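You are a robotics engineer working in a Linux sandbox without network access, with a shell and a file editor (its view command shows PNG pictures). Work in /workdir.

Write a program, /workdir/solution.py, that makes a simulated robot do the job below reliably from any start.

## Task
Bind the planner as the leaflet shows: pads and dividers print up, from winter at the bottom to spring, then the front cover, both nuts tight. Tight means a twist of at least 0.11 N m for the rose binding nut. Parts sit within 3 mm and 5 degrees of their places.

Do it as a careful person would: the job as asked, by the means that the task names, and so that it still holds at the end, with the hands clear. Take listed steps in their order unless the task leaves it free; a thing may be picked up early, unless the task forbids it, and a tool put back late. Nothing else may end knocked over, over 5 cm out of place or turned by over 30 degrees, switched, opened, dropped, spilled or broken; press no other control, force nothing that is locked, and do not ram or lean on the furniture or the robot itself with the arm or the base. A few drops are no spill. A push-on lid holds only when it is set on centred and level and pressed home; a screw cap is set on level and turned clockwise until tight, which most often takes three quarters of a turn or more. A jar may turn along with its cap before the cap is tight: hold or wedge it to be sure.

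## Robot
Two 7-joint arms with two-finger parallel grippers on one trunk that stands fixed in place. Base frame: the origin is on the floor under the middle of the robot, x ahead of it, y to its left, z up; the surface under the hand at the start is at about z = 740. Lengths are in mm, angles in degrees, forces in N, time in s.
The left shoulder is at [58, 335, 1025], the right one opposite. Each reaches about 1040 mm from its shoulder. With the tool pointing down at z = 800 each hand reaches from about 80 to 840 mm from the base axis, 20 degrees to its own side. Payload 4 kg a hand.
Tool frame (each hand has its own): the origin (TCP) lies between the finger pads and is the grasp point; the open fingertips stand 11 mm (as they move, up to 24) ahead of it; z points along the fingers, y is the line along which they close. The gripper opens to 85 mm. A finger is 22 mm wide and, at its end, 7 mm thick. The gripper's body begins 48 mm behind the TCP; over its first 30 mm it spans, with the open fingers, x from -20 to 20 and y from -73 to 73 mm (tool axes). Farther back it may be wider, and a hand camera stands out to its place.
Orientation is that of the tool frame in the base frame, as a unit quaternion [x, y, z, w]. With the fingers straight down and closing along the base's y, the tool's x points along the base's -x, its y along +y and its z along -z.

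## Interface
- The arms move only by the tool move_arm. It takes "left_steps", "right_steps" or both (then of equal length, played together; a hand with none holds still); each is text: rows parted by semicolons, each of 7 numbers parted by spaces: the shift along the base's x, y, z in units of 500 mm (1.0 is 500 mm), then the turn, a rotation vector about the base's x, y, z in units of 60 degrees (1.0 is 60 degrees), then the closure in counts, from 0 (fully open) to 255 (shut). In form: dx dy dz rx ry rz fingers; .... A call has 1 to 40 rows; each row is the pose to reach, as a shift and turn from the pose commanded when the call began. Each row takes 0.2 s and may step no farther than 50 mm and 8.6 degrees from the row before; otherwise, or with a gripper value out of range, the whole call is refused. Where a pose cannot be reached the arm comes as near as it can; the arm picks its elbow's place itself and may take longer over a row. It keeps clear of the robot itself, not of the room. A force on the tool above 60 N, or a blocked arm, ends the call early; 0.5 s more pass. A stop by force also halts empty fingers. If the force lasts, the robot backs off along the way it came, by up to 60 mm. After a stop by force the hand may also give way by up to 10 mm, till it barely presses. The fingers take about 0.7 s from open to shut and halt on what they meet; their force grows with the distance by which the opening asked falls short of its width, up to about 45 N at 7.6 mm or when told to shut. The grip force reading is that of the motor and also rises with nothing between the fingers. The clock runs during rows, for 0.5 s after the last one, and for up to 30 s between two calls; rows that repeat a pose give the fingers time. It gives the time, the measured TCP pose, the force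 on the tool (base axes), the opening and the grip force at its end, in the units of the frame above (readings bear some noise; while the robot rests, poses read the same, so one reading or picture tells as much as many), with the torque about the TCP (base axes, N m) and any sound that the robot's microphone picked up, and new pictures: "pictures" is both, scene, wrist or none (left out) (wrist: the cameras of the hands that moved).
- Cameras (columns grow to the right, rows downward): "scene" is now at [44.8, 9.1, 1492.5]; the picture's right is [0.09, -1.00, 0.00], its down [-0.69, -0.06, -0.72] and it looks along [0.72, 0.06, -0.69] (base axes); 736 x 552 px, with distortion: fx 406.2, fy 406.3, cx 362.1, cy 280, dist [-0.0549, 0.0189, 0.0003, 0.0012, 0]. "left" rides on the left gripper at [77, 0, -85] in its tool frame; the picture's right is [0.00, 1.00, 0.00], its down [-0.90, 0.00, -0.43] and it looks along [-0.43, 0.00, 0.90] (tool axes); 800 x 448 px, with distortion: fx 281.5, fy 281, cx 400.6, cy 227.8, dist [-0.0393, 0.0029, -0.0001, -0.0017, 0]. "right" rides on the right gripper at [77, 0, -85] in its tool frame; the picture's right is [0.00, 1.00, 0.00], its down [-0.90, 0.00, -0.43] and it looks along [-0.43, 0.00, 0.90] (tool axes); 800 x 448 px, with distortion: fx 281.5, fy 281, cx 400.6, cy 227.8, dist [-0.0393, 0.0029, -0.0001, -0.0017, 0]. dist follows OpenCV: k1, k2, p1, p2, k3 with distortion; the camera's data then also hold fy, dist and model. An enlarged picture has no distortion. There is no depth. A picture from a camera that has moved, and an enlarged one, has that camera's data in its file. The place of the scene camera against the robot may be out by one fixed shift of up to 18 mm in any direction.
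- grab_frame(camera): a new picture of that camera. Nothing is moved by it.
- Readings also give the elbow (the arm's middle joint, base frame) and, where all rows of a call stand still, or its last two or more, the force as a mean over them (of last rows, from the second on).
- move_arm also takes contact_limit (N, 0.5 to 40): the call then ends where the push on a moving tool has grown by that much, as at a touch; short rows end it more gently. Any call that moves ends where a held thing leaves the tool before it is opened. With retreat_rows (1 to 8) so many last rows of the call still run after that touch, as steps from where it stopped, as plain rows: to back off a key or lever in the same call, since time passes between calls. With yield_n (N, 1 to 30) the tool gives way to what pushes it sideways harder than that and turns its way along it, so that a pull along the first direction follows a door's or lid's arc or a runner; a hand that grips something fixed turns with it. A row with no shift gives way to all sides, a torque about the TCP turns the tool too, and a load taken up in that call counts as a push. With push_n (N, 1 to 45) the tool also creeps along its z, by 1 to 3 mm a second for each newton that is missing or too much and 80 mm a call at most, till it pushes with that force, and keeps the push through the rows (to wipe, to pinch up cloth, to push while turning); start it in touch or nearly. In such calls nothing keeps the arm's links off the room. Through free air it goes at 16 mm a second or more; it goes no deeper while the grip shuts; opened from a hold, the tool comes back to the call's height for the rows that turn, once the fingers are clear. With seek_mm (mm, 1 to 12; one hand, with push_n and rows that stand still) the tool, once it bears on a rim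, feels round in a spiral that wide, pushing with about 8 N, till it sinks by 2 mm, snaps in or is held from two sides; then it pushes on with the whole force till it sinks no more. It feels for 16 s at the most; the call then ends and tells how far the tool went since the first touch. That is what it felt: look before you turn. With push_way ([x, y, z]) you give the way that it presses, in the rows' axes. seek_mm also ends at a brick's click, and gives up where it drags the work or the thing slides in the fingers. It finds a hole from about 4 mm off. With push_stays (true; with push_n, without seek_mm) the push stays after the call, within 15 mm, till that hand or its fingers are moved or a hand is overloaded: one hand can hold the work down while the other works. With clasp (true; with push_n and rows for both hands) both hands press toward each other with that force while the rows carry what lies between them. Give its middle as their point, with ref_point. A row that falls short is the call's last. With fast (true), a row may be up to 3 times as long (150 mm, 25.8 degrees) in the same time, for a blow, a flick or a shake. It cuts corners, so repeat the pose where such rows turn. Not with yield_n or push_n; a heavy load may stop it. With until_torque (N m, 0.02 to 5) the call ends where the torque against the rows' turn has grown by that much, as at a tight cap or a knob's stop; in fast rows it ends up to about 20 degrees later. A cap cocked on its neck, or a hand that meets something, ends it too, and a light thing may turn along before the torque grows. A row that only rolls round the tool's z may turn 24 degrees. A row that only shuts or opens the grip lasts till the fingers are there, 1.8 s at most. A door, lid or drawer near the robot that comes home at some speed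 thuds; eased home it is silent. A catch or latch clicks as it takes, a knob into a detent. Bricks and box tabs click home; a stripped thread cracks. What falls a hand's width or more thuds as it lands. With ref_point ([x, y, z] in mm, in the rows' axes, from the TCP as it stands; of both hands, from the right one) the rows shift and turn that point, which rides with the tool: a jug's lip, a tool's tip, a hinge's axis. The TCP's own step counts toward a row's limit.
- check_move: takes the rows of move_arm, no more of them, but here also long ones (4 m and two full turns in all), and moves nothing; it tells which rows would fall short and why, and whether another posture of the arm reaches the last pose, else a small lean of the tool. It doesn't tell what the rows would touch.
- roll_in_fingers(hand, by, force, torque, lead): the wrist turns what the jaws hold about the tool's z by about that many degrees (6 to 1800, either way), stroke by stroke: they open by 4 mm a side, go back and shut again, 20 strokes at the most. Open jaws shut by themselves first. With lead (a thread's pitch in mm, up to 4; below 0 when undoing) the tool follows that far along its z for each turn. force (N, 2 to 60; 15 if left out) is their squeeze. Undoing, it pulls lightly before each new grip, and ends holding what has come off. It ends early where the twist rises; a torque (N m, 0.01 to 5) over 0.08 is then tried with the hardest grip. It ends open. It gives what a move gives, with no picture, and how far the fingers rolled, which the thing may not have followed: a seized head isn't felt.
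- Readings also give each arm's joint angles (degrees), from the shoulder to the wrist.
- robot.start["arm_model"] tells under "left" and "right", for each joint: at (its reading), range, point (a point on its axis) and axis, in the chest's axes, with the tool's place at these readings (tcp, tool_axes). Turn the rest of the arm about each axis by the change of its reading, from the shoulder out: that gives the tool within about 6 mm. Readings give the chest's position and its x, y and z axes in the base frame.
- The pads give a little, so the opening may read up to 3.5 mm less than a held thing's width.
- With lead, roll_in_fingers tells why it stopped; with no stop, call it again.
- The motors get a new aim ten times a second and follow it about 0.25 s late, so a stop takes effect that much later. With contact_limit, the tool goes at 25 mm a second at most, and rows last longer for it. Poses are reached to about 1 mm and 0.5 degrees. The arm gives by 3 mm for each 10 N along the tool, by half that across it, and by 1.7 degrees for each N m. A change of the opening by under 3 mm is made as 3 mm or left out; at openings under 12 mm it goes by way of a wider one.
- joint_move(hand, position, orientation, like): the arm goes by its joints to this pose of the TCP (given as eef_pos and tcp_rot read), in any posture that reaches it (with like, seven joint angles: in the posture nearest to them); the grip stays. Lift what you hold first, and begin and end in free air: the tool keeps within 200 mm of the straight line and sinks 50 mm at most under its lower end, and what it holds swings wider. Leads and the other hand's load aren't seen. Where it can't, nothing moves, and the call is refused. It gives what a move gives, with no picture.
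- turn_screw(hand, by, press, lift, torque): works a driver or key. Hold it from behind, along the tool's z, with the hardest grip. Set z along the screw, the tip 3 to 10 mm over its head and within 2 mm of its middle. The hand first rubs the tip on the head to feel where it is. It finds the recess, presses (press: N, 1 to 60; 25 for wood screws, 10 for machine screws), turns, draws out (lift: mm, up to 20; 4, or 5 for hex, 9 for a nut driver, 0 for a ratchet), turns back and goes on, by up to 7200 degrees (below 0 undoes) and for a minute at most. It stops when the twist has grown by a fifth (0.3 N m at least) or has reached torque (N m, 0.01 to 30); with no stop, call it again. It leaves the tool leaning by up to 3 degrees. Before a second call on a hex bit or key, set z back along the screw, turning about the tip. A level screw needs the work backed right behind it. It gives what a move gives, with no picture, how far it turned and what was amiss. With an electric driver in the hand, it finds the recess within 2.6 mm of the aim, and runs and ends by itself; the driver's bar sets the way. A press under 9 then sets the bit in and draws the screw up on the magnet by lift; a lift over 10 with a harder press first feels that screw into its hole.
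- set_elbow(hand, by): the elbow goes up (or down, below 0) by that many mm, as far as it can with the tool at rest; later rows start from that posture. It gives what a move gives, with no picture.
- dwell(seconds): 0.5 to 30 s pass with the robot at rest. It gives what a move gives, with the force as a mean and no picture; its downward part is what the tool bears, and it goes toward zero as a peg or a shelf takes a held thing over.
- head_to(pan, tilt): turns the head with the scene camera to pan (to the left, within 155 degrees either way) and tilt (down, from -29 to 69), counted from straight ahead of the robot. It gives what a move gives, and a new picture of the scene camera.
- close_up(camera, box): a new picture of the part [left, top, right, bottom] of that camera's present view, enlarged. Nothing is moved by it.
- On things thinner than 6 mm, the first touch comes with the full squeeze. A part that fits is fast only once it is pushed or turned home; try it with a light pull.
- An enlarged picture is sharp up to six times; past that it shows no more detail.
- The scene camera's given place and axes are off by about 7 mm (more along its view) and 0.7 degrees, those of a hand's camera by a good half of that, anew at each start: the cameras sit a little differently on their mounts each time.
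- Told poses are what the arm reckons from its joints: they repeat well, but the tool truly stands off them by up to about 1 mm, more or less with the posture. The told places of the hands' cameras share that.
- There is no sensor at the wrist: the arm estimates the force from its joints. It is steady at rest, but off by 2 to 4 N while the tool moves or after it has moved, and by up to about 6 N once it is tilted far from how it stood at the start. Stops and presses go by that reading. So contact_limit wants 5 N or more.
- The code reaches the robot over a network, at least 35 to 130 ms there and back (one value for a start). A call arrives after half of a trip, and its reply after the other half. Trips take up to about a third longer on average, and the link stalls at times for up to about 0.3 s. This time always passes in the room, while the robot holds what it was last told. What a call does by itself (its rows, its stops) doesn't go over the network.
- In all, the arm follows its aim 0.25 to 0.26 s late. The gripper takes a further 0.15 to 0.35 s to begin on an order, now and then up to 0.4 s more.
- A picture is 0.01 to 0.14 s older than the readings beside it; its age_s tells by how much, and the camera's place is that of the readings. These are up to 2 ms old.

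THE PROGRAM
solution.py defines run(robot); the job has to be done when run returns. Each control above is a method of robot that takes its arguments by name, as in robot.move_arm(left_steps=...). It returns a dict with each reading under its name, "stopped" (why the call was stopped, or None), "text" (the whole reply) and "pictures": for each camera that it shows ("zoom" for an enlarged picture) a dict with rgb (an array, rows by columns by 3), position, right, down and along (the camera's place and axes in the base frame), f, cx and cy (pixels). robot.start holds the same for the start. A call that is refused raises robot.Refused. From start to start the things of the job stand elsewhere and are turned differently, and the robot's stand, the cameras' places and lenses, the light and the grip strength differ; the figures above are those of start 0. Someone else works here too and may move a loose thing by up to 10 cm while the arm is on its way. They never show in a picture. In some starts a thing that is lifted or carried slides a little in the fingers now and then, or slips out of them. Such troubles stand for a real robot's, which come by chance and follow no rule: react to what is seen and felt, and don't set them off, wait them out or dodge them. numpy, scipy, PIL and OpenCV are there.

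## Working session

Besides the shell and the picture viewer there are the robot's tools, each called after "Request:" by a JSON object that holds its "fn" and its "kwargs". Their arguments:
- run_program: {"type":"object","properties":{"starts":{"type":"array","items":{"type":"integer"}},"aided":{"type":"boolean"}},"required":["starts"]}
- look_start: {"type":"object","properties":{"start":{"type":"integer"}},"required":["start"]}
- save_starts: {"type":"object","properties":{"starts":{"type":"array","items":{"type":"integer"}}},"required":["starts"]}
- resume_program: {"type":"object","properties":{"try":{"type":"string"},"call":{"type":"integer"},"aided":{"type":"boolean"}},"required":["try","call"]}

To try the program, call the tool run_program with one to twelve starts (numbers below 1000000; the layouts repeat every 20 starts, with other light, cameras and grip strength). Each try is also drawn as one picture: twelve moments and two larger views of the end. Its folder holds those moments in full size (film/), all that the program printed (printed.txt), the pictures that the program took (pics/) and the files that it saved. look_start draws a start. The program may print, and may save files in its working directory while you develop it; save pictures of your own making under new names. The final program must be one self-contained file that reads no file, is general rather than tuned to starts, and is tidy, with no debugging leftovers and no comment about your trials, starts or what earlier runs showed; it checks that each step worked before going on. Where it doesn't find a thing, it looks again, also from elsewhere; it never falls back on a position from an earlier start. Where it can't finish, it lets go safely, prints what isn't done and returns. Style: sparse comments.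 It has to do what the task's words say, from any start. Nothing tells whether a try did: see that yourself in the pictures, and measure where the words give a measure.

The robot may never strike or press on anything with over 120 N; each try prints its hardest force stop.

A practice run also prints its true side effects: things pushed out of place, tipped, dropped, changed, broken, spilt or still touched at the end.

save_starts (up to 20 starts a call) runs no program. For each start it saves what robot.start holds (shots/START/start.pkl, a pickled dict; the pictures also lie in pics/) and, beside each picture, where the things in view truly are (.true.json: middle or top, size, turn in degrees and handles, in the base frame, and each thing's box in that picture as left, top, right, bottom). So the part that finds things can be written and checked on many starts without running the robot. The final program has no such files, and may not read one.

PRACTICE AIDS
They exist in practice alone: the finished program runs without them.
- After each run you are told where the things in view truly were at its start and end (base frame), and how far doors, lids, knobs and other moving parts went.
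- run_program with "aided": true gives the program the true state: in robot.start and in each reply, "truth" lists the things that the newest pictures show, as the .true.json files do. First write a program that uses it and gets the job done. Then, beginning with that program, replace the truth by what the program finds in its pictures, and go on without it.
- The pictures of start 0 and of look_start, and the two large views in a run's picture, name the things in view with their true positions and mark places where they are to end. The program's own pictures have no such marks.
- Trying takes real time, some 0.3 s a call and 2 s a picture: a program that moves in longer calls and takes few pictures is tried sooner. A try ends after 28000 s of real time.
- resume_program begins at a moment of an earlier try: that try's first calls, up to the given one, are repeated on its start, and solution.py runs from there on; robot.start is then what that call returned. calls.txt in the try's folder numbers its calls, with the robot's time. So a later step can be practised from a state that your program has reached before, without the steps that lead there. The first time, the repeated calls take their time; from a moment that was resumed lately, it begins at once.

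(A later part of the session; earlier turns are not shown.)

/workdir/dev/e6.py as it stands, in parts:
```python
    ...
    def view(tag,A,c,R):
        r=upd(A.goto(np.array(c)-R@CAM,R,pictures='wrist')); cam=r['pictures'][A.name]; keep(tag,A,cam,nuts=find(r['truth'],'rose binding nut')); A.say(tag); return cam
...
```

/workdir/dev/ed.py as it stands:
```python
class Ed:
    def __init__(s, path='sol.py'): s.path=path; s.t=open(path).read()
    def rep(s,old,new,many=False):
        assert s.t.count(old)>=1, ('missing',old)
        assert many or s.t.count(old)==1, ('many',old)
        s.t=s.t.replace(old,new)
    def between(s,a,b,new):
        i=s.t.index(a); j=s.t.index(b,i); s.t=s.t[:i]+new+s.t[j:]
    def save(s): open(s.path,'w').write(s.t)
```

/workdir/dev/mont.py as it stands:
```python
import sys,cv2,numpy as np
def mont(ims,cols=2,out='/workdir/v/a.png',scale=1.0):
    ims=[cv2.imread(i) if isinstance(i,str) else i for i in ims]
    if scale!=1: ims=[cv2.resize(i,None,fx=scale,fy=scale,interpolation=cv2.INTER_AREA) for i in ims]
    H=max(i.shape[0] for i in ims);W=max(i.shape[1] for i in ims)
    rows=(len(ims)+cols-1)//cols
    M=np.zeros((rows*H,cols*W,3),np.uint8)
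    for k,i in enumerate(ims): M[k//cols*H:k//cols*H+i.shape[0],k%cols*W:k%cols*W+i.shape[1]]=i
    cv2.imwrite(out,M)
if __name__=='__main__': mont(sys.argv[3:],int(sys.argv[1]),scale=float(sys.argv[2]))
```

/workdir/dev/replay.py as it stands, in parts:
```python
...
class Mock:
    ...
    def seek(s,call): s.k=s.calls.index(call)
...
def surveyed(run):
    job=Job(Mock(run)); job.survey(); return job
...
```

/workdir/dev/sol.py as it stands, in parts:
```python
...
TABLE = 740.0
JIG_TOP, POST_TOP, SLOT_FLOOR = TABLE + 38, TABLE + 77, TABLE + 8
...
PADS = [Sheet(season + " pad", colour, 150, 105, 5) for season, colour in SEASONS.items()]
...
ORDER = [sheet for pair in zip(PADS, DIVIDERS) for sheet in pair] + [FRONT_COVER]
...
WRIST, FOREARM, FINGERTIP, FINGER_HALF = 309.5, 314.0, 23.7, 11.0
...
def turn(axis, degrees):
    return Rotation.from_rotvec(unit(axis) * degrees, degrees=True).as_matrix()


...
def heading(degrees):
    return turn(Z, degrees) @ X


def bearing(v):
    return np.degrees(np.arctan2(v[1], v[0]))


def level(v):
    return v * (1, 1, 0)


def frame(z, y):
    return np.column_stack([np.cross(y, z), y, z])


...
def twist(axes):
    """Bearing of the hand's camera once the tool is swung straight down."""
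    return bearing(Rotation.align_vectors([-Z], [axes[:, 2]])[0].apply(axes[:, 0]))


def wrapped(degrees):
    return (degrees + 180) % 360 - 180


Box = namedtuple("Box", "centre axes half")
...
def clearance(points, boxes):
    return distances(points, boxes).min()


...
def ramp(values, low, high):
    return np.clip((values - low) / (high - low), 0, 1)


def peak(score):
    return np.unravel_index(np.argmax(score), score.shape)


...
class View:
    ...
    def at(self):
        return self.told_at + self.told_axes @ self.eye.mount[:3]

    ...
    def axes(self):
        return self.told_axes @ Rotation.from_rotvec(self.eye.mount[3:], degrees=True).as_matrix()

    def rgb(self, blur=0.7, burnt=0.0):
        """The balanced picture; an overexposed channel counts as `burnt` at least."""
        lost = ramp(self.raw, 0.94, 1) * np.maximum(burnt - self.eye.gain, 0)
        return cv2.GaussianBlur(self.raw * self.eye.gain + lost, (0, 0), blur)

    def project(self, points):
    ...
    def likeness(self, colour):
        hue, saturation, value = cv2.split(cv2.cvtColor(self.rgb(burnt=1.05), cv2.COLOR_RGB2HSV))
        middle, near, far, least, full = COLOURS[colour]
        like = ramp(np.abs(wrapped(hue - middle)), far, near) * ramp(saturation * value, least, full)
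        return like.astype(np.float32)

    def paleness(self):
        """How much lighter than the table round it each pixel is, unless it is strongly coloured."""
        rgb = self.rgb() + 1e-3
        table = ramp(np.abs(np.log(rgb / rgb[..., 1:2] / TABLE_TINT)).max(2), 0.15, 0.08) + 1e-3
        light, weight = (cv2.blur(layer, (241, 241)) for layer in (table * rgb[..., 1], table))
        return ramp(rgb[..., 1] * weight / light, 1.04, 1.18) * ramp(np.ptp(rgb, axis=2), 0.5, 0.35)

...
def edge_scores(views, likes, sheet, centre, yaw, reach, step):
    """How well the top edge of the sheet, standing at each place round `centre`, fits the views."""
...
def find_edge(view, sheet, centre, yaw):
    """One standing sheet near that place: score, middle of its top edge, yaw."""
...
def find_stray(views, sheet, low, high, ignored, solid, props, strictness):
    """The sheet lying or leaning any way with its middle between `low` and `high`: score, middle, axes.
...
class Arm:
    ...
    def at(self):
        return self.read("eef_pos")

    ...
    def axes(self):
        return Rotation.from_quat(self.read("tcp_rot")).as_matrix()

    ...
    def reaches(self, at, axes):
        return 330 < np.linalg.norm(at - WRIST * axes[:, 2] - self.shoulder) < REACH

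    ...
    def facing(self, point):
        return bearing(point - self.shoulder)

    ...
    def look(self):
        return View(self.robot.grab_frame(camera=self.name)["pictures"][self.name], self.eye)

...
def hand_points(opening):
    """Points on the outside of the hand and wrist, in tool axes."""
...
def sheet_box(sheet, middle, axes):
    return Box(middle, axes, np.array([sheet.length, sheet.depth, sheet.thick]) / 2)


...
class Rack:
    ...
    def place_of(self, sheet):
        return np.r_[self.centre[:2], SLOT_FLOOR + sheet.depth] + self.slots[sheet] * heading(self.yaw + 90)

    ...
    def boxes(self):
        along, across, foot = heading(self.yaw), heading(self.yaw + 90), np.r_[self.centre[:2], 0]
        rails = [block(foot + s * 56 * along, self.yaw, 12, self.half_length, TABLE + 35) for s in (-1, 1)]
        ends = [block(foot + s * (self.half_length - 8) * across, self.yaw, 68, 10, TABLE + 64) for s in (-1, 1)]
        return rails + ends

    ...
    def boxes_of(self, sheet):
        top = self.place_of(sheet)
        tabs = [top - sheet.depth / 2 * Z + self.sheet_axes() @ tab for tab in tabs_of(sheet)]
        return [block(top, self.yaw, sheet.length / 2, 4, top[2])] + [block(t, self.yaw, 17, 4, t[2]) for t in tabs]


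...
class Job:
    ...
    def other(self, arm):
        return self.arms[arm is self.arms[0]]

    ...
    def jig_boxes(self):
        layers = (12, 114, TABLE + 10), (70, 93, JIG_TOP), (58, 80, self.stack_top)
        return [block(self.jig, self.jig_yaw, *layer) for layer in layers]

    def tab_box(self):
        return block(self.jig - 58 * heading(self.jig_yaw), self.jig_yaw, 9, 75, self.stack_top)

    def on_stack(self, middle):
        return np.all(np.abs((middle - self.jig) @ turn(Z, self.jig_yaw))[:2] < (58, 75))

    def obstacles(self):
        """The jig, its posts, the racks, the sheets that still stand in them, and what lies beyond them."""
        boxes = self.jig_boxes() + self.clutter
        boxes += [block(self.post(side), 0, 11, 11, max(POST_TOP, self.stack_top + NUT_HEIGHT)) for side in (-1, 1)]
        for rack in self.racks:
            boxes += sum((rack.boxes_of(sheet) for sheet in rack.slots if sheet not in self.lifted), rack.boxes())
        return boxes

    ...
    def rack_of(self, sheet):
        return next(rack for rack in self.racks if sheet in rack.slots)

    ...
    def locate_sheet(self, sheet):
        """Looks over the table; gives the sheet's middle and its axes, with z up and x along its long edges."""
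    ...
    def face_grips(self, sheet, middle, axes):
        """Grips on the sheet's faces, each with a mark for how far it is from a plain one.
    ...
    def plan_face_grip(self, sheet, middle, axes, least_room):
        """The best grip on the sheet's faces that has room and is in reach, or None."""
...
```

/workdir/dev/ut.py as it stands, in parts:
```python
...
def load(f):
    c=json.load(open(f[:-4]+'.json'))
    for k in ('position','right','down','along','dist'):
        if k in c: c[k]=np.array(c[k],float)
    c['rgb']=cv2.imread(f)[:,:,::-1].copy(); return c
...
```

View /workdir/v/a.png

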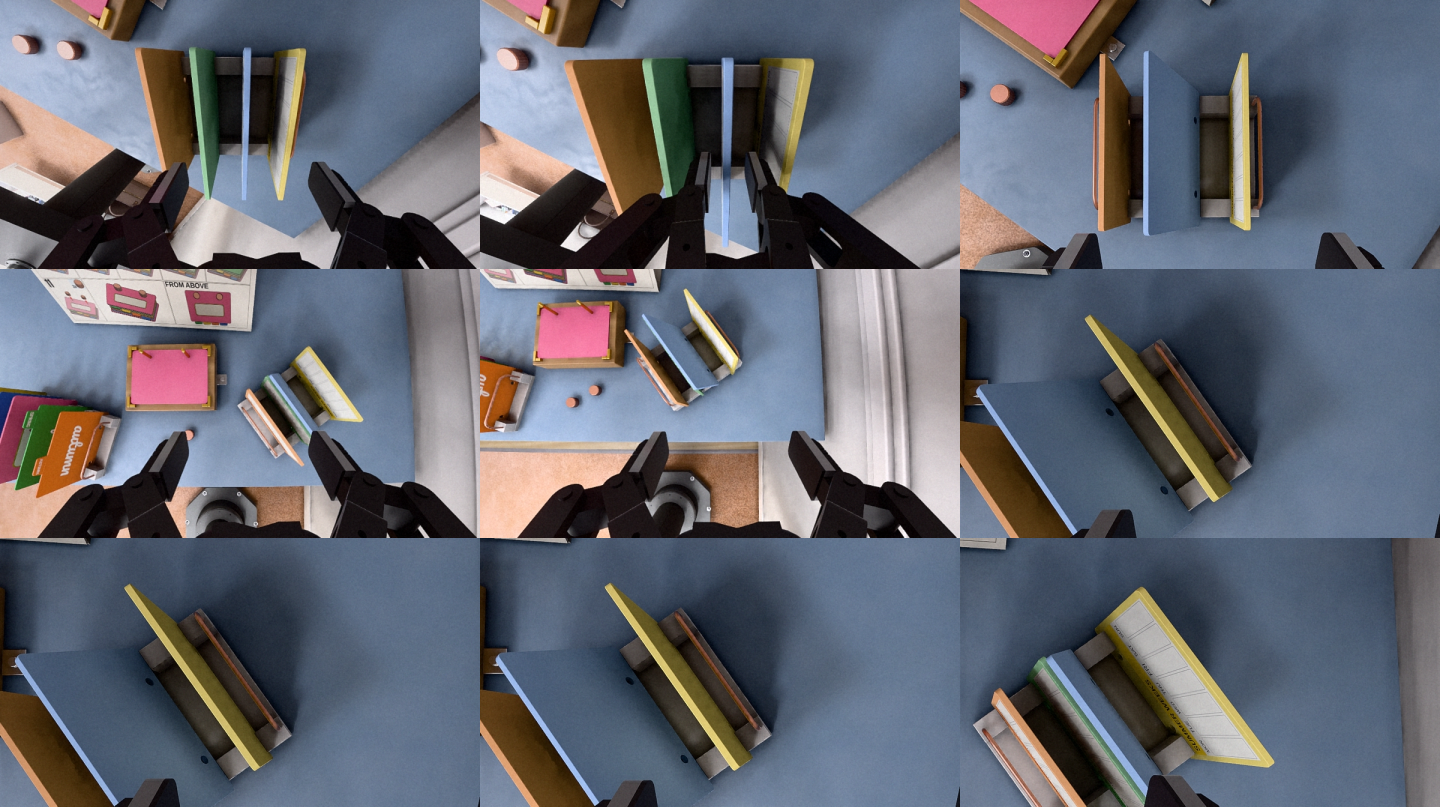

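```bash
cd /workdir/dev; awk '{printf "%s:%s:%s ", $1,$2,substr($4,1,4)} END {print ""}' ../runs/042_start61/calls.txt | cut -d' ' -f200-340 | fold -w 220; cat > t32.py <<'EOF'
from replay import *
np.set_printoptions(precision=2,suppress=True,linewidth=200)
job=surveyed('../runs/042_start61'); R=job.robot; sheet=PADS[0]; rack=job.rack_of(sheet); arm=rack.arm
R.seek(34); s,top,yaw=find_edge(arm.look(),sheet,rack.place_of(sheet),rack.yaw); rack.yaw=yaw; rack.centre=top-rack.slots[sheet]*heading(yaw+90); print(rack.centre,yaw,rack.slots)
job.lifted[sheet]=s
f=sol.find_stray
def g(*a):
    r=f(*a); print('  stray',r[0],r[1],r[2][:,2]); return r
sol.find_stray=g
c=int(sys.argv[1])
R.seek(c); m,ax=job.locate_sheet(sheet); print(c,m,ax.T, 'in rack',(m-rack.centre)@turn(Z,yaw))
grip=job.plan_face_grip(sheet,m,ax,-4); print(grip.arm.name,grip.at,grip.tool[:,2],grip.opening,'sheet frame',ax.T@(grip.at-m),ax.T@grip.tool[:,2])
pickle.dump((m,ax,rack.centre,yaw),open('/tmp/l%d.pkl'%c,'wb'))
EOF
for c in 46 99 152; do python3 t32.py $c > /tmp/o$c.txt 2>&1 & done; wait; cat /tmp/o46.txt /tmp/o99.txt /tmp/o152.txt
```

```text
200:331.7:move 201:332.9:move 202:333.7:set_ 203:334.8:move 204:335.7:move 205:337.1:move 206:338.3:move 207:339.4:move 208:340.5:move 209:341.7:move 210:342.8:move 211:345.2:move 212:347.9:move 213:348.8:move 214:349.9:
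move 215:351.4:move 216:357.5:join 217:359.7:move 218:359.7:clos 219:362.9:join 220:365.3:move 221:365.3:grab 222:367.3:move 223:367.3:grab 224:369.3:move 225:369.3:grab 226:372.4:join 227:374.9:move 228:374.9:grab 229:3
76.9:move 230:376.9:grab 231:378.9:move 232:378.9:grab 233:382.0:join 234:394.7:chec 235:396.4:move 236:396.4:grab 237:396.5:clos 238:399.2:join 239:401.0:move 240:401.1:grab 241:401.1:clos 242:403.9:join 243:405.7:move 
244:405.7:grab 245:405.8:clos 246:408.5:join 247:410.6:move 248:410.6:grab 249:410.7:clos 250:413.1:join 251:414.9:move 252:416.0:move 253:417.1:move 254:418.3:move 255:419.5:move 256:420.7:move 257:421.5:set_ 258:422.8:
move 259:423.9:move 260:425.8:move 261:427.1:move 262:429.0:move 263:430.5:move 264:431.4:move 265:432.5:move 266:435.4:move 267:436.1:move 268:437.2:move 269:438.4:move 270:440.5:move 271:446.8:join 272:448.9:move 273:4
48.9:clos 274:452.4:join 275:454.7:move 276:454.7:grab 277:456.7:move 278:456.7:grab 279:458.7:move 280:458.7:grab 281:461.8:join 282:464.4:move 283:464.4:grab 284:466.5:move 285:466.5:grab 286:468.5:move 287:468.5:grab 
288:471.6:join 289:479.0:move 290:479.1:grab 291:481.6:move 292:481.6:grab 293:483.4:move 294:483.5:grab 295:486.3:join 296:489.2:move 297:489.3:grab 298:491.8:move 299:491.9:grab 300:494.4:move 301:494.4:grab 302:497.2:
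join 303:517.5:chec 304:519.3:move 305:519.3:grab 306:519.4:clos 307:522.1:join 308:523.9:move 309:524.0:grab 310:524.0:clos 311:526.8:join 312:528.6:move 313:528.6:grab 314:528.7:clos 315:531.4:join 316:533.4:move 317:5
33.5:grab 318:533.5:clos 319:535.9:join 320:537.6:move 321:539.0:move 322:540.1:move 323:541.2:move 324:542.4:move 325:543.7:move 326:544.5:set_ 327:545.5:move 328:546.4:move 329:547.7:move 330:548.8:move 331:550.3:move 
332:551.4:move 333:552.7:move 334:553.7:move 335:554.6:move 336:557.1:move 337:558.6:move 338:564.0:join 
[ 702.25 -229.5   853.  ] 35.5 {Sheet(name='winter pad', colour='blue', length=150, depth=105, thick=5): np.float64(-20.0), Sheet(name='autumn pad', colour='orange', length=150, depth=105, thick=5): np.float64(60.0), Sheet(name='summer pad', colour='yellow', length=150, depth=105, thick=5): np.float64(-60.0), Sheet(name='spring pad', colour='green', length=150, depth=105, thick=5): np.float64(20.0)}
  stray 0.4238081022372528 [ 745.21 -303.11  787.39] [ 0.57 -0.77  0.3 ]
46 [ 744.79 -302.53  787.17] [[ 0.8   0.6   0.02]
 [-0.2   0.23  0.95]
 [ 0.57 -0.77  0.3 ]] in rack [ -7.78 -84.16 -65.83]
right [ 733.85 -290.01  840.12] [ 0.2  -0.23 -0.95] 34.0 sheet frame [ 0.  55.5  0. ] [-0. -1.  0.]
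[ 702.25 -229.5   853.  ] 35.5 {Sheet(name='winter pad', colour='blue', length=150, depth=105, thick=5): np.float64(-20.0), Sheet(name='autumn pad', colour='orange', length=150, depth=105, thick=5): np.float64(60.0), Sheet(name='summer pad', colour='yellow', length=150, depth=105, thick=5): np.float64(-60.0), Sheet(name='spring pad', colour='green', length=150, depth=105, thick=5): np.float64(20.0)}
  stray 0.4082641735856079 [ 757.11 -315.3   785.96] [ 0.58 -0.75  0.33]
99 [ 756.63 -314.68  785.68] [[ 0.78  0.62  0.03]
 [-0.23  0.24  0.94]
 [ 0.58 -0.75  0.33]] in rack [  -5.19 -100.93  -67.32]
right [ 720.93 -320.45  834.74] [ 0.51  0.01 -0.86] 18.0 sheet frame [-30.    53.06   0.  ] [ 0.37 -0.93  0.  ]
[ 702.25 -229.5   853.  ] 35.5 {Sheet(name='winter pad', colour='blue', length=150, depth=105, thick=5): np.float64(-20.0), Sheet(name='autumn pad', colour='orange', length=150, depth=105, thick=5): np.float64(60.0), Sheet(name='summer pad', colour='yellow', length=150, depth=105, thick=5): np.float64(-60.0), Sheet(name='spring pad', colour='green', length=150, depth=105, thick=5): np.float64(20.0)}
  stray 0.32003344247749765 [ 755.78 -313.05  793.22] [-0.63  0.68 -0.38]
  stray 0.24405292923819535 [ 747.02 -306.    802.45] [ 0.6  -0.7   0.39]
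  stray 0.2302759572144676 [ 749.65 -287.53  793.67] [-0.63  0.77 -0.07]
152 [ 746.43 -305.31  802.07] [[ 0.76  0.65  0.01]
 [-0.26  0.29  0.92]
 [ 0.6  -0.7   0.39]] in rack [ -8.05 -87.38 -50.93]
right [ 709.73 -309.64  850.54] [ 0.53 -0.02 -0.85] 34.0 sheet frame [-30.    53.06  -0.  ] [ 0.37 -0.93  0.  ]
```

```bash
cd /workdir/dev; cat t29.py; cat > t33.py <<'EOF'
from replay import *
from mont import mont
np.set_printoptions(precision=2,suppress=True,linewidth=200)
job=surveyed('../runs/042_start61'); R=job.robot; sheet=PADS[0]; rack=job.rack_of(sheet); arm=rack.arm
R.seek(34); s,top,yaw=find_edge(arm.look(),sheet,rack.place_of(sheet),rack.yaw); rack.yaw=yaw; rack.centre=top-rack.slots[sheet]*heading(yaw+90)
job.lifted[sheet]=s
pickle.dump(job,open('j61.pkl','wb'))
ims=[]
for c,a in ((46,0),(53,1),(55,1),(57,1)):
    R.seek(c); v=job.arms[a].look(); rgb=v.rgb()
    col=ramp(v.likeness('blue'),.6,1); pale=v.paleness()*ramp(rgb[...,2]-rgb[...,:2].max(2),-.1,0)
    u=v.project(rack.centre-40*Z).astype(int); x0=int(np.clip(u[0]-130,0,540)); y0=int(np.clip(u[1]-120,0,208))
    for im in (v.raw[...,::-1],np.dstack([col,pale,pale])): ims.append(cv2.resize((255*im[y0:y0+240,x0:x0+260]).astype(np.uint8),None,fx=1.4,fy=1.4))
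mont(ims,4)
EOF
python3 t33.py
```

```text
import sys, importlib
sol=sys.modules['sol']=importlib.import_module(sys.argv[1])
from t12 import *
C=pickle.load(open(sys.argv[2],'rb')); fs=sol.find_stray; S=[]
def f(*a):
    r=fs(*a); S.append(round(float(r[0]),2)); return r
sol.find_stray=f
for k,c in enumerate(C):
    if len(sys.argv)>3 and str(k) not in sys.argv[3:]: continue
    job,sheet,views=prepare(c); job.clutter=[]; S.clear()
    try: m,ax=job.locate_sheet(sheet); err=np.linalg.norm(m-c['truth'][0]) if c['truth'] else -1
    except Stuck: err=-2
    print(k,sheet.name.replace(' ','_'),'%.0f'%err,str(S).replace(' ',''),flush=True)
```

View /workdir/v/a.png

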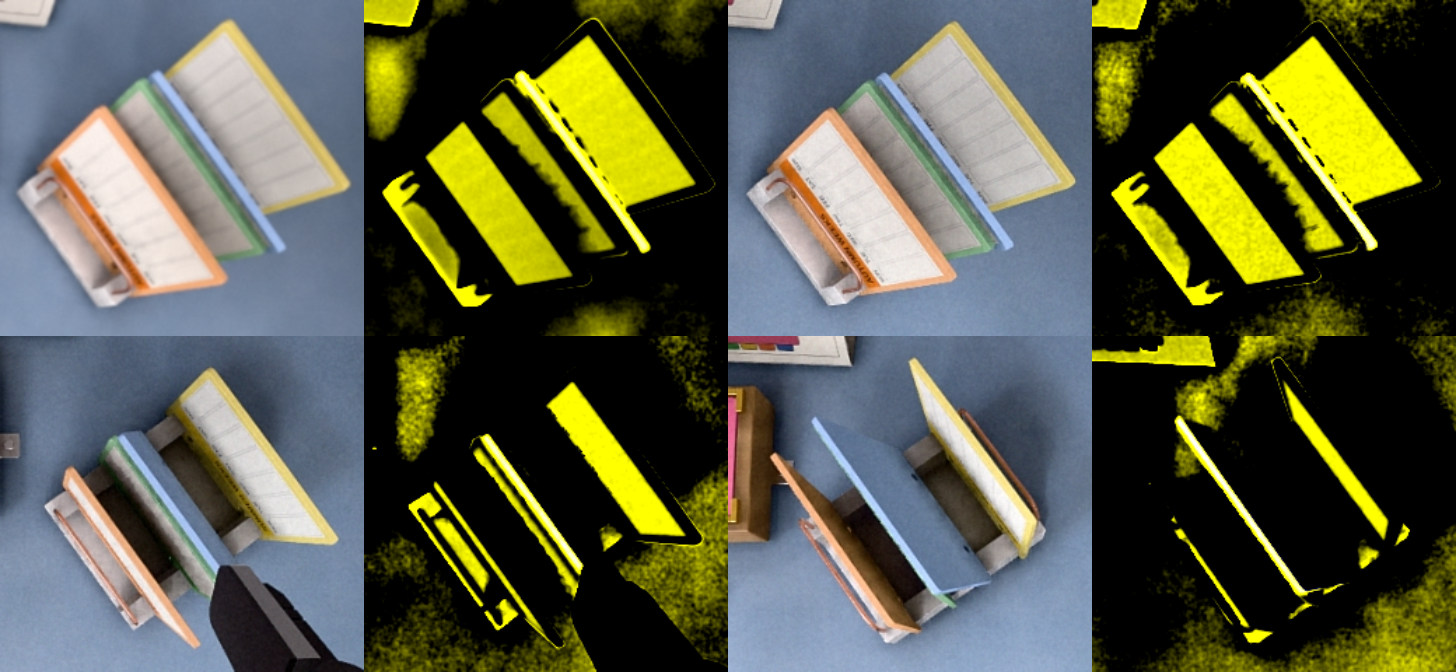

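```bash
cd /workdir/dev; cat t12.py | head -50; cat > t34.py <<'EOF'
from replay import *
import time
np.set_printoptions(precision=2,suppress=True,linewidth=200)
job=pickle.load(open('j61.pkl','rb')); R=job.robot; sheet=PADS[0]; rack=job.rack_of(sheet)
for cs in ((46,48,50,53,55,57),(99,101,103,106,108,110),(152,154,156,159,161,163,166,168,170,173,175,177),(276,278,280,283,285,287,290,292,294,297,299,301)):
    views=[]
    for k,c in enumerate(cs):
        R.seek(c); views.append(job.arms[k//3%2].look())
    near=[v for v in views if abs(v.at[1]-rack.centre[1])<220]; t=time.time()
    likes=[v.likeness('blue') for v in near]; out=[]
    for rise in range(-12,24,2):
        best=(-9,)
        for yaw in rack.yaw+np.arange(-10,10.1,1):
            s,p=edge_scores(near,likes,sheet._replace(depth=105+rise),rack.centre,yaw,(50,100),1.0)
            if s.max()>best[0]: best=s.max(),p[peak(s)],yaw
        out.append(best)
    print(len(near),np.array([o[0] for o in out]),max(out,key=lambda o:o[0]),time.time()-t)
EOF
python3 t34.py; ls *.pkl
```

```text
import pickle, logs, sol, sys, numpy as np, time, cv2
from sol import *
from PIL import Image
np.set_printoptions(precision=2, suppress=True, linewidth=200)
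def prepare(c):
    job=c['job']; sheet=c['sheet']; i=ORDER.index(sheet)
    job.bound=ORDER[:i]; job.lifted={s:1 for s in ORDER[:i+1]}; job.strays={}; job.missed=[]; job.loose_nuts=[]; job.rng=np.random.default_rng(0)
    views=[logs.load(p,c['eyes'][n]) for p,n in c['pics']]
    it=iter(views*2); job.overview=lambda *a: next(it); job.withdraw=lambda a: None
    return job,sheet,views
if __name__=='__main__':
    C=pickle.load(open(sys.argv[1],'rb'))
    fs=sol.find_stray
    def f(*a):
        r=fs(*a); print('   stray %.2f'%r[0],r[1],'x',r[2][:,0],'z',r[2][:,2]); return r
    sol.find_stray=f
    for k in map(int,sys.argv[2:]):
        c=C[k]; job,sheet,views=prepare(c); t=time.time()
        print(k,sheet.name,c['truth'],c['line'])
        try: m,ax=job.locate_sheet(sheet)
        except Stuck as e: print(e); continue
        ims=[]
        for v in views:
            im=(v.raw*255).astype(np.uint8).copy()
            pts=v.project(m+np.array([[-1,-1,0],[1,-1,0],[1,1,0],[-1,1,0]])*(sheet.length/2,sheet.depth/2,0)@ax.T)
            cv2.polylines(im,[pts.astype(np.int32)],True,(255,0,0),1)
            u,w=np.clip(v.project(m).astype(int),130,(670,318)); ims.append(im[w-130:w+130,u-130:u+130])
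        Image.fromarray(np.vstack([np.hstack(ims[i:i+6]) for i in range(0,len(ims),6)])).save('/workdir/v/a.png')
2 [0.24 0.18 0.1  0.11 0.18 0.25 0.3  0.34 0.38 0.41 0.42 0.41 0.38 0.36 0.34 0.32 0.31 0.3 ] (np.float32(0.4222277), array([ 685.17, -215.89,  861.  ]), np.float64(35.5)) 7.085508823394775
2 [0.14 0.12 0.12 0.12 0.12 0.16 0.18 0.21 0.25 0.28 0.31 0.31 0.3  0.28 0.25 0.23 0.22 0.22] (np.float32(0.3148405), array([ 693.18, -223.68,  863.  ]), np.float64(35.5)) 9.108926773071289
5 [0.12 0.12 0.13 0.13 0.11 0.11 0.12 0.15 0.17 0.2  0.32 0.37 0.33 0.24 0.22 0.21 0.2  0.18] (np.float32(0.37272885), array([ 692.35, -236.36,  863.  ]), np.float64(39.5)) 18.160284519195557
5 [0.11 0.12 0.12 0.13 0.12 0.12 0.12 0.15 0.16 0.23 0.35 0.39 0.31 0.23 0.21 0.18 0.18 0.15] (np.float32(0.39085728), array([ 696.94, -240.36,  863.  ]), np.float64(39.5)) 17.60745072364807
c20.pkl
c39.pkl
c41.pkl
faces.pkl
j61.pkl
layouts.pkl
```

```bash
cd /workdir/dev; cat > p15.py <<'EOF'
from ed import Ed
e=Ed()
e.rep('''JIG_TOP, POST_TOP, SLOT_FLOOR = TABLE + 38, TABLE + 77, TABLE + 8''','''JIG_TOP, POST_TOP, SLOT_FLOOR, SLOT_MOUTH = TABLE + 38, TABLE + 77, TABLE + 8, TABLE + 27''')
e.rep('''    def rescaled(self, points, factor):''','''    def blank(self, image, boxes):
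        """Clears the parts of the image that show those standing boxes."""
        for box in boxes:
            corners = box.centre + np.array(list(product((-1, 1), (-1, 1), (0, 1)))) * (box.half + 3) @ box.axes.T
            cv2.fillConvexPoly(image, cv2.convexHull(self.project(corners).astype(np.int32)), 0)

    def rescaled(self, points, factor):''')
e.rep('''        for box in ignored:
            corners = box.centre + np.array(list(product((-1, 1), (-1, 1), (0, 1)))) * (box.half + 3) @ box.axes.T
            cv2.fillConvexPoly(colour, cv2.convexHull(view.project(corners).astype(np.int32)), 0)
''','''        view.blank(colour, ignored)
''')
e.save()
EOF
cat > t35.py <<'EOF'
from t12 import *
for f in ('c20.pkl','c39.pkl','c41.pkl'):
    for k,c in enumerate(pickle.load(open(f,'rb'))):
        if c['truth'] and (c['sheet'].name=='winter pad' or c['truth'][0][2]>800 and abs(c['truth'][0][1]-c['job'].jig[1])>130): print(f,k,c['sheet'].name,c['truth'],len(c['pics']),c['pics'][0][0])
EOF
python3 t35.py
```

```text
c20.pkl 0 winter pad ([682.0, -43.0, 765.0], -42.0, 165) 6 ../runs/020_start10/pics/058_left.png
c20.pkl 1 winter pad ([651.0, 10.0, 751.0], -37.0, 171) 6 ../runs/020_start10/pics/084_left.png
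c20.pkl 2 winter pad ([644.0, -31.0, 742.0], -43.0, 180) 6 ../runs/020_start10/pics/109_left.png
c20.pkl 3 winter pad ([591.0, 21.0, 742.0], -42.0, 180) 6 ../runs/020_start10/pics/134_left.png
c20.pkl 19 winter pad ([718.0, 78.0, 782.0], -85.0, 1) 6 ../runs/020_start14/pics/067_left.png
c20.pkl 29 winter pad ([619.0, -105.0, 763.0], -14.0, 23) 6 ../runs/020_start17/pics/059_left.png
c20.pkl 63 spring pad ([677.0, -219.0, 938.0], 31.0, 90) 6 ../runs/020_start8/pics/459_left.png
c39.pkl 0 winter pad ([696.0, -397.0, 742.0], -5.0, 0) 6 ../runs/039_start22/pics/063_left.png
c39.pkl 1 winter pad ([696.0, -397.0, 742.0], -5.0, 0) 6 ../runs/039_start22/pics/130_left.png
c39.pkl 2 winter pad ([696.0, -397.0, 742.0], -5.0, 0) 6 ../runs/039_start22/pics/195_left.png
c39.pkl 3 winter pad ([696.0, -397.0, 742.0], -5.0, 0) 6 ../runs/039_start22/pics/257_left.png
c39.pkl 4 winter pad ([540.0, -397.0, 742.0], -6.0, 0) 6 ../runs/039_start22/pics/282_left.png
c39.pkl 8 winter pad ([771.0, -339.0, 742.0], 36.0, 0) 6 ../runs/039_start25/pics/064_left.png
c39.pkl 9 winter pad ([670.0, -397.0, 742.0], 41.0, 0) 6 ../runs/039_start25/pics/090_left.png
c39.pkl 10 winter pad ([543.0, -397.0, 742.0], 22.0, 0) 6 ../runs/039_start25/pics/114_left.png
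c39.pkl 11 winter pad ([615.0, 93.0, 751.0], 68.0, 9) 6 ../runs/039_start25/pics/197_left.png
c39.pkl 12 winter pad ([617.0, 25.0, 742.0], 68.0, 0) 6 ../runs/039_start25/pics/221_left.png
c39.pkl 13 winter pad ([617.0, -19.0, 742.0], 72.0, 0) 6 ../runs/039_start25/pics/243_left.png
c39.pkl 14 winter pad ([618.0, 27.0, 742.0], 72.0, 0) 6 ../runs/039_start25/pics/266_left.png
c39.pkl 15 winter pad ([621.0, -16.0, 742.0], 79.0, 0) 6 ../runs/039_start25/pics/289_left.png
c39.pkl 16 winter pad ([622.0, 27.0, 742.0], 82.0, 0) 6 ../runs/039_start25/pics/312_left.png
c39.pkl 17 winter pad ([621.0, 85.0, 742.0], 67.0, 0) 6 ../runs/039_start25/pics/334_left.png
c39.pkl 18 winter pad ([604.0, 19.0, 742.0], 69.0, 0) 6 ../runs/039_start25/pics/356_left.png
c39.pkl 19 winter pad ([605.0, -49.0, 742.0], 67.0, 0) 6 ../runs/039_start25/pics/379_left.png
c39.pkl 20 winter pad ([542.0, -14.0, 742.0], 73.0, 0) 6 ../runs/039_start25/pics/401_left.png
c39.pkl 24 winter pad ([694.0, -344.0, 742.0], 1.0, 0) 6 ../runs/039_start29/pics/064_left.png
c39.pkl 25 winter pad ([543.0, -344.0, 742.0], 1.0, 0) 6 ../runs/039_start29/pics/091_left.png
c39.pkl 30 winter pad ([679.0, -492.0, 742.0], -27.0, 0) 6 ../runs/039_start36/pics/064_left.png
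c39.pkl 31 winter pad ([542.0, -413.0, 742.0], -27.0, 0) 6 ../runs/039_start36/pics/092_left.png
c39.pkl 36 winter divider ([655.0, 284.0, 827.0], 169.0, 97) 12 ../runs/021_start14/pics/088_left.png
c39.pkl 37 winter divider ([655.0, 284.0, 827.0], 168.0, 96) 12 ../runs/021_start14/pics/160_left.png
c39.pkl 38 winter divider ([655.0, 283.0, 827.0], 168.0, 94) 12 ../runs/021_start14/pics/229_left.png
c39.pkl 39 winter divider ([660.0, 307.0, 824.0], 167.0, 69) 12 ../runs/021_start14/pics/297_left.png
c39.pkl 40 winter divider ([661.0, 309.0, 825.0], 166.0, 73) 12 ../runs/021_start14/pics/370_left.png
c41.pkl 9 winter pad ([579.0, 37.0, 751.0], -48.0, 9) 6 ../runs/041_start29/pics/061_left.png
c41.pkl 19 winter pad ([764.0, 20.0, 780.0], -90.0, 0) 6 ../runs/041_start32/pics/068_left.png
```

```bash
cd /workdir/dev; cat >> p15.py <<'EOF'
e=Ed()
e.rep('''def find_stray(views, sheet, low, high, ignored, solid, props, strictness):''','''def find_stray(views, sheet, low, high, ignored, racked, solid, props, strictness):''')
e.rep('''    Colour on the `ignored` boxes does not count. The sheet cannot lie inside the `solid` ones, and it stands
    clear of the table only beside one of the `props`.
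''','''    Colour on the `ignored` boxes does not count, nor does paleness on the `racked` ones. The sheet cannot lie
    inside the `solid` ones, and it stands clear of the table only beside one of the `props`.
''')
e.rep('''            colour = np.maximum(ramp(colour, 0.6, 1), pale * ramp(rgb[..., 2] - rgb[..., :2].max(2), -0.1, 0))
''','''            washed = pale * ramp(rgb[..., 2] - rgb[..., :2].max(2), -0.1, 0)
            view.blank(washed, racked)
            colour = np.maximum(ramp(colour, 0.6, 1), washed)
''')
e.rep('''def find_nuts(views, floor):''','''def find_propped(views, sheet, rack):
    """A sheet that leans out of its slot's mouth, told by its bright top edge alone: score, middle, axes."""
    likes = [ramp(view.likeness(sheet.colour), 0.6, 1) for view in views]
    best = (-np.inf,)
    for rise, yaw in product(range(0, 19, 2), rack.yaw + np.arange(-9, 10, 1.5)):
        taller = sheet._replace(depth=sheet.depth + rise)
        score, places = edge_scores(views, likes, taller, rack.centre, yaw, (50, 100), 1.25)
        if score.max() > best[0]:
            best = score.max(), places[peak(score)], yaw
    score, top, yaw = best
    lean = np.degrees(np.arccos((top[2] - SLOT_MOUTH) / sheet.depth))
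    down = turn(heading(yaw), np.copysign(lean, (rack.place_of(sheet) - top) @ heading(yaw + 90))) @ -Z
    return score, top + sheet.depth / 2 * down, frame(np.cross(heading(yaw), down), down)


def find_nuts(views, floor):''')
e.rep('''        twins = [box for rack in self.racks for other in rack.slots for box in rack.boxes_of(other)
                 if other.colour == sheet.colour and other not in self.lifted]
        self.strays.pop(sheet, None)
        twins += [*self.strays.values(), *self.clutter]
''','''        racked = [(other, box) for other in ORDER if other not in self.lifted
                  for box in self.rack_of(other).boxes_of(other)]
        self.strays.pop(sheet, None)
        twins = [box for other, box in racked if other.colour == sheet.colour] + [*self.strays.values(), *self.clutter]
''')
e.rep('''        views, around = [], (self.jig_boxes(), self.obstacles() + twins)
''','''        around = [box for other, box in racked if other in PADS], self.jig_boxes(), self.obstacles() + twins
        views = []
''')
e.rep('''            if in_rack[0] > score or self.on_stack(middle):''','''            if sheet == PADS[0]:
                # In the rack's shade this pad has the colour of the table.
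                in_rack = max(in_rack, find_propped(near, sheet, rack), key=lambda found: found[0])
            if in_rack[0] > score or self.on_stack(middle):''')
e.save()
EOF
python3 p15.py; cat > t32.py <<'EOF'
from replay import *
import time
np.set_printoptions(precision=2,suppress=True,linewidth=200)
job=pickle.load(open('j61.pkl','rb')); R=job.robot; sheet=PADS[0]; rack=job.rack_of(sheet); yaw=rack.yaw
def wrap(n):
    f=getattr(sol,n)
    def g(*a):
        t=time.time(); r=f(*a); print('  ',n,r[0],r[1],r[2][:,2],'%.0f s'%(time.time()-t)); return r
    setattr(sol,n,g)
wrap('find_stray'); wrap('find_propped')
c=int(sys.argv[1]); R.seek(c)
views=[job.arms[k//3%2].look() for k in range(12 if c in (152,276) else 6)]
it=iter(views*2); job.overview=lambda *a: next(it)
m,ax=job.locate_sheet(sheet); print(c,m,ax[:,2], 'in rack',(m-rack.centre)@turn(Z,yaw))
for k in range(4):
    grip=job.plan_face_grip(sheet,m,ax,-4)
    if grip is None: print(None); break
    print(grip.arm.name,grip.at,grip.tool[:,2],grip.opening,'sheet frame',ax.T@(grip.at-m),ax.T@grip.tool[:,2]); job.missed.append(grip.at)
EOF
for c in 46 99 152 276; do python3 t32.py $c > /tmp/o$c.txt 2>&1 & done; wait; cat /tmp/o46.txt /tmp/o99.txt /tmp/o152.txt /tmp/o276.txt; cat e10.py
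```

```text
   find_stray 0.10175699704603529 [872.41  34.   860.06] [ 0.13 -0.47  0.87] 11 s
   find_stray 0.10723047464490376 [598.42 100.83 754.23] [-0.23 -0.01  0.97] 20 s
   find_stray 0.18694391472615993 [ 700.02 -183.98  805.62] [0.86 0.29 0.43] 8 s
   find_propped 0.5709517 [ 700.53 -235.71  813.  ] [-0.51  0.71 -0.48] 6 s
46 [ 699.92 -234.85  812.42] [ 0.51 -0.71  0.48] in rack [ -5.    -3.   -40.58]
right [ 628.73 -260.76  849.22] [ 0.77  0.13 -0.62] 18.0 sheet frame [ 73. -42.  -0.] [-0.71  0.71  0.  ]
right [ 684.38 -213.07  861.05] [ 0.28 -0.39 -0.88] 18.0 sheet frame [  0.  -55.5  -0. ] [ 0.  1. -0.]
right [ 660.64 -231.45  858.91] [ 0.56 -0.15 -0.81] 18.0 sheet frame [ 30.   -53.06   0.  ] [-0.37  0.93 -0.  ]
right [ 634.61 -269.    830.82] [ 0.77  0.13 -0.62] 18.0 sheet frame [ 73. -21.   0.] [-0.71  0.71  0.  ]
   find_stray 0.1024815007669383 [600.2  102.98 746.83] [-0.13 -0.03  0.99] 10 s
   find_stray 0.14566626949079092 [576.7  121.91 793.99] [0.99 0.09 0.05] 18 s
   find_stray 0.14336046484817713 [630.23 -36.85 791.61] [0.23 0.74 0.63] 8 s
   find_propped 0.44927534 [ 705.31 -243.96  814.  ] [-0.54  0.71 -0.45] 7 s
99 [ 704.71 -243.16  813.5 ] [ 0.54 -0.71  0.45] in rack [ -5.92 -12.56 -39.5 ]
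right [ 646.41 -287.1   813.5 ] [ 0.75  0.17 -0.63] 18.0 sheet frame [73.  0.  0.] [-0.71  0.71  0.  ]
right [ 643.25 -261.3   858.71] [ 0.75  0.17 -0.63] 34.0 sheet frame [ 60.  -50.5   0. ] [-0.71  0.71  0.  ]
right [ 689.83 -223.41  863.19] [ 0.27 -0.36 -0.9 ] 18.0 sheet frame [  0.  -55.5  -0. ] [0. 1. 0.]
right [ 666.53 -242.34  861.  ] [ 0.55 -0.1  -0.83] 18.0 sheet frame [ 30.   -53.06   0.  ] [-0.37  0.93  0.  ]
   find_stray 0.1031817383573227 [598.58  99.2  752.94] [-0.22 -0.07  0.97] 9 s
   find_stray 0.09568398301504248 [600.71  88.95 739.23] [-0.01 -0.04  1.  ] 20 s
   find_stray 0.08999386594628865 [ 599.84 -280.23  744.46] [-0.08 -0.06  1.  ] 10 s
   find_propped 0.42243475 [ 706.9 -254.5  814. ] [-0.58  0.69 -0.45] 6 s
152 [ 706.26 -253.74  813.5 ] [ 0.58 -0.69  0.45] in rack [-10.8  -22.06 -39.5 ]
right [ 644.33 -293.49  832.3 ] [ 0.74  0.21 -0.63] 18.0 sheet frame [ 73. -21.  -0.] [-0.71  0.71 -0.  ]
right [ 638.31 -286.32  851.1 ] [ 0.74  0.21 -0.63] 18.0 sheet frame [ 73. -42.  -0.] [-0.71  0.71 -0.  ]
right [ 690.37 -234.79  863.19] [ 0.29 -0.34 -0.9 ] 18.0 sheet frame [  0.  -55.5  -0. ] [0. 1. 0.]
right [ 668.09 -254.91  861.  ] [ 0.55 -0.08 -0.83] 18.0 sheet frame [ 30.   -53.06   0.  ] [-0.37  0.93  0.  ]
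   find_stray 0.10149270036949719 [600.34 106.44 738.13] [-0.01 -0.02  1.  ] 11 s
   find_stray 0.09772131950982303 [600.47  89.66 740.56] [-0.04  0.02  1.  ] 19 s
   find_stray 0.1392294904689454 [ 757.15 -290.23  798.04] [ 0.67 -0.73  0.09] 10 s
   find_propped 0.39168864 [ 711.88 -258.48  814.  ] [-0.58  0.69 -0.45] 8 s
276 [ 711.24 -257.72  813.5 ] [ 0.58 -0.69  0.45] in rack [ -9.07 -28.19 -39.5 ]
right [ 643.29 -290.31  851.1 ] [ 0.74  0.21 -0.63] 18.0 sheet frame [ 73. -42.  -0.] [-0.71  0.71 -0.  ]
right [ 673.06 -258.89  861.  ] [ 0.55 -0.08 -0.83] 18.0 sheet frame [ 30.   -53.06   0.  ] [-0.37  0.93  0.  ]
right [ 649.3  -297.48  832.3 ] [ 0.74  0.21 -0.63] 18.0 sheet frame [ 73. -21.  -0.] [-0.71  0.71 -0.  ]
right [ 695.34 -238.78  863.19] [ 0.29 -0.34 -0.9 ] 18.0 sheet frame [  0.  -55.5  -0. ] [0. 1. 0.]


def arm_drop(job, robot, plan):
    """plan: sheet index -> row of the carry at which the fingers open, or (dx, dy, dz) off the posts' tips"""
    carry = Job.carry_sheet
    def carry_sheet(self, sheet, arm, hold):
        row = plan.pop(ORDER.index(sheet), None)
        if row is None: return carry(self, sheet, arm, hold)
        if isinstance(row, tuple):
            carry(self, sheet, arm, hold)
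            arm.go(self.sheet_pose(sheet, hold, self.post(0) + np.array(row, float)), settle=1)
            print("## DROP", sheet.name, "over the posts", row)
            arm.grip(sheet.thick + 9)
            arm.play([(arm.at - 48 * arm.axes[:, 2], arm.axes, arm.opening)] * 2)
            raise Retry("dropped on purpose")
        play, left = arm.play, [row]
        def cut(rows, *a, **k):
            n = left[0]; left[0] -= len(rows)
            if n >= len(rows): return play(rows, *a, **k)
            print("## DROP", sheet.name, "row", row, "at", rows[n][0])
            play(rows[:n] + [(p, r, 30) for p, r, _ in rows[n:n + 3]])
            raise Retry("dropped on purpose")
        arm.play = cut
        try: carry(self, sheet, arm, hold)
        finally: arm.play = play
    Job.carry_sheet = carry_sheet
    locate = Job.locate_sheet
    def locate_sheet(self, sheet):
        r = locate(self, sheet)
        name = 'planner front cover' if sheet is FRONT_COVER else sheet.colour + (' page pad' if sheet in PADS else ' tab divider')
        print("## located t=%.0f" % max(a.reply["clock"] for a in self.arms), r[0], "tilt %.0f yaw %.0f" % (np.degrees(np.arccos(min(1, r[1][2, 2]))), bearing(r[1][:, 0]) % 180), "nuts", self.loose_nuts,
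              "TRUTH", [(t["centre"], t["yaw"], t["tilt"]) for t in robot.truth or [] if t["name"] in (name, "rose binding nut")])
        return r
    Job.locate_sheet = locate_sheet
def run(robot):
    robot = _Robot(robot)
    job = Job(robot)
    bind = Job.locate_sheet
    def capped(self, sheet):
        if max(a.reply["clock"] for a in self.arms) > LIMIT: raise Stuck("test time is up")
        return bind(self, sheet)
    Job.locate_sheet = capped
    rng = np.random.default_rng(int(abs(robot.start["left_eef_pos"][0] * 10)) + SEED)
    def chance():
        if rng.random() < OVER: return tuple(rng.normal(0, 4, 2).round(1)) + (int(rng.integers(5, 17)),)
        return int(rng.integers(*ROWS))
    arm_drop(job, robot, dict(PLAN) or {int(k): chance() for k in rng.permutation(COUNT)[:DROPS]})
    try:
        job.persist(job.survey)
        while len(job.bound) < COUNT:
            job.persist(job.bind, ORDER[len(job.bound)])
        for arm in job.arms if COUNT == 9 and NUTS else ():
            job.persist(job.fit_nut, arm, tries=12)
        print("## ALL DONE")
    except Stuck as e:
        print("Stopped:", e)
    finally: print(" " * 2500)
OVER, ROWS, DROPS, NUTS = 0.3, (0, 36), 3, False
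```

```bash
cd /workdir/dev; cat > p16.py <<'EOF'
from ed import Ed
e=Ed()
e.rep('SLOT_FLOOR, SLOT_MOUTH = TABLE + 38, TABLE + 77, TABLE + 8, TABLE + 27','SLOT_FLOOR, SLOT_MOUTH = TABLE + 38, TABLE + 77, TABLE + 8, TABLE + 23.5')
e.rep('product(range(0, 19, 2), rack.yaw','product(range(3, 16, 2), rack.yaw')
e.save()
EOF
python3 p16.py; cat > t36.py <<'EOF'
from replay import *
np.set_printoptions(precision=1,suppress=True,linewidth=200)
job=pickle.load(open('j61.pkl','rb')); sheet=PADS[0]; rack=job.rack_of(sheet); yaw=rack.yaw
for lean in (18,-18):
    top=np.r_[rack.place_of(sheet)[:2],864]+np.sign(lean)*39*heading(yaw+90)-5*heading(yaw)
    down=turn(heading(yaw),-lean)@-Z; middle=top+52.5*down; axes=frame(np.cross(heading(yaw),down),down); axes=frame(axes[:,2]*np.sign(axes[2,2]),axes[:,1])
    table = Box(np.r_[job.edge + 500, 0, TABLE - 100], np.eye(3), np.array([500, 2000, 100]))
    boxes, options = job.obstacles() + [job.tab_box(), table, sheet_box(sheet, middle, axes)], []
    for grip, odd in job.face_grips(sheet, middle, axes):
        arm, at, tool = grip[:3]
        wrist = at - WRIST * tool[:, 2]
        across = abs(wrapped(bearing(tool[:, 2]) - arm.facing(at))) * np.linalg.norm(tool[:2, 2])
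        roll, outward = abs(wrapped(twist(tool) - arm.facing(at))), arm.side * arm.facing(wrist)
        if across > 60 or roll > 140 or outward > 14 or abs(wrist[1] - job.jig[1]) > 430: continue
        approach = at + np.array([0 * Z, -20 * tool[:, 2], -45 * tool[:, 2], 50 * Z - 45 * tool[:, 2]])
        closing = np.array([hand_points(grip.opening * share) for share in (1, 0.7, 0.4, 0.1)]) @ tool.T
        r1,r2 = clearance(approach[:, None] + closing[0], boxes), clearance(at + closing, boxes[:-1]); room=min(r1,r2)
        if room > -4 and arm.reaches(at, tool):
            cramped = max(0, 340 - np.linalg.norm(level(wrist))) + 4 * max(0, outward + 5)
            options.append((min(room, 9) - odd - cramped / 12 - across / 30 - roll / 90, room, '%s room %.1f %.1f odd %.1f cr %.0f open %d %s %s'%(arm.name,r1,r2,odd,cramped,grip.opening,axes.T@(at-middle),axes.T@tool[:,2])))
    print(lean,middle)
    for o in sorted(options)[::-1][:5]+sorted(options,key=lambda o:-o[1])[:7]: print('  %.1f'%o[0],o[2])
EOF
python3 t36.py
```

```text
18 [ 696.6 -230.1  814.1]
  -7.1 right room 4.8 -3.1 odd 3.0 cr 0 open 34 [  0.  -55.5  -0. ] [0. 1. 0.]
  -7.8 right room -2.8 -3.9 odd 3.0 cr 0 open 18 [  0.  -55.5  -0. ] [0. 1. 0.]
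  -8.1 right room -3.7 -4.0 odd 3.7 cr 0 open 18 [ 30.  -53.1  -0. ] [-0.4  0.9 -0. ]
  -8.2 right room 3.3 -4.0 odd 3.7 cr 0 open 34 [ 30.  -53.1  -0. ] [-0.4  0.9 -0. ]
  -8.9 right room 3.0 -3.9 odd 4.2 cr 3 open 34 [ 30.  -50.5  -0. ] [-0.7  0.7 -0. ]
  -14.8 right room 8.2 -0.3 odd 13.5 cr 0 open 34 [-60.  -66.5  -0. ] [0. 1. 0.]
  -12.3 right room 8.2 -0.3 odd 11.0 cr 0 open 34 [-30.  -66.5  -0. ] [0. 1. 0.]
  -9.8 right room 8.2 -0.3 odd 8.5 cr 0 open 34 [  0.  -66.5  -0. ] [0. 1. 0.]
  -12.3 right room 8.2 -0.3 odd 11.0 cr 0 open 34 [ 30.  -66.5   0. ] [0. 1. 0.]
  -14.8 right room 8.2 -0.3 odd 13.5 cr 0 open 34 [ 60.  -66.5   0. ] [0. 1. 0.]
  -14.9 right room 0.6 -0.5 odd 13.5 cr 0 open 18 [-60.  -66.5  -0. ] [0. 1. 0.]
  -12.4 right room 0.6 -0.5 odd 11.0 cr 0 open 18 [-30.  -66.5  -0. ] [0. 1. 0.]
-18 [ 723.  -267.2  814.1]
  -12.9 right room -3.7 -4.0 odd 4.0 cr 44 open 18 [ 30.  -53.1  -0. ] [0.4 0.9 0. ]
  -12.9 right room 3.3 -4.0 odd 4.0 cr 44 open 34 [ 30.  -53.1  -0. ] [0.4 0.9 0. ]
  -13.1 right room 4.8 -3.1 odd 5.0 cr 40 open 34 [-60.  -55.5  -0. ] [0. 1. 0.]
  -13.8 right room -2.8 -3.9 odd 5.0 cr 40 open 18 [-60.  -55.5  -0. ] [0. 1. 0.]
  -14.6 right room -3.7 -4.0 odd 6.3 cr 37 open 18 [ 60.  -53.1  -0. ] [0.4 0.9 0. ]
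  -15.9 right room 8.2 -0.3 odd 10.5 cr 41 open 34 [-60.  -66.5  -0. ] [0. 1. 0.]
  -16.0 right room 0.6 -0.5 odd 10.5 cr 41 open 18 [-60.  -66.5  -0. ] [0. 1. 0.]
  -13.1 right room 4.8 -3.1 odd 5.0 cr 40 open 34 [-60.  -55.5  -0. ] [0. 1. 0.]
  -16.7 right room 6.9 -3.2 odd 8.5 cr 40 open 34 [-60.  -62.5   0. ] [0. 1. 0.]
  -18.3 right room 6.7 -3.4 odd 9.8 cr 44 open 34 [ 30.  -64.1  -0. ] [0.4 0.9 0. ]
  -20.0 right room 6.7 -3.4 odd 12.1 cr 38 open 34 [ 60.  -64.1  -0. ] [0.4 0.9 0. ]
  -17.3 right room -0.7 -3.7 odd 8.5 cr 40 open 18 [-60.  -62.5   0. ] [0. 1. 0.]
```

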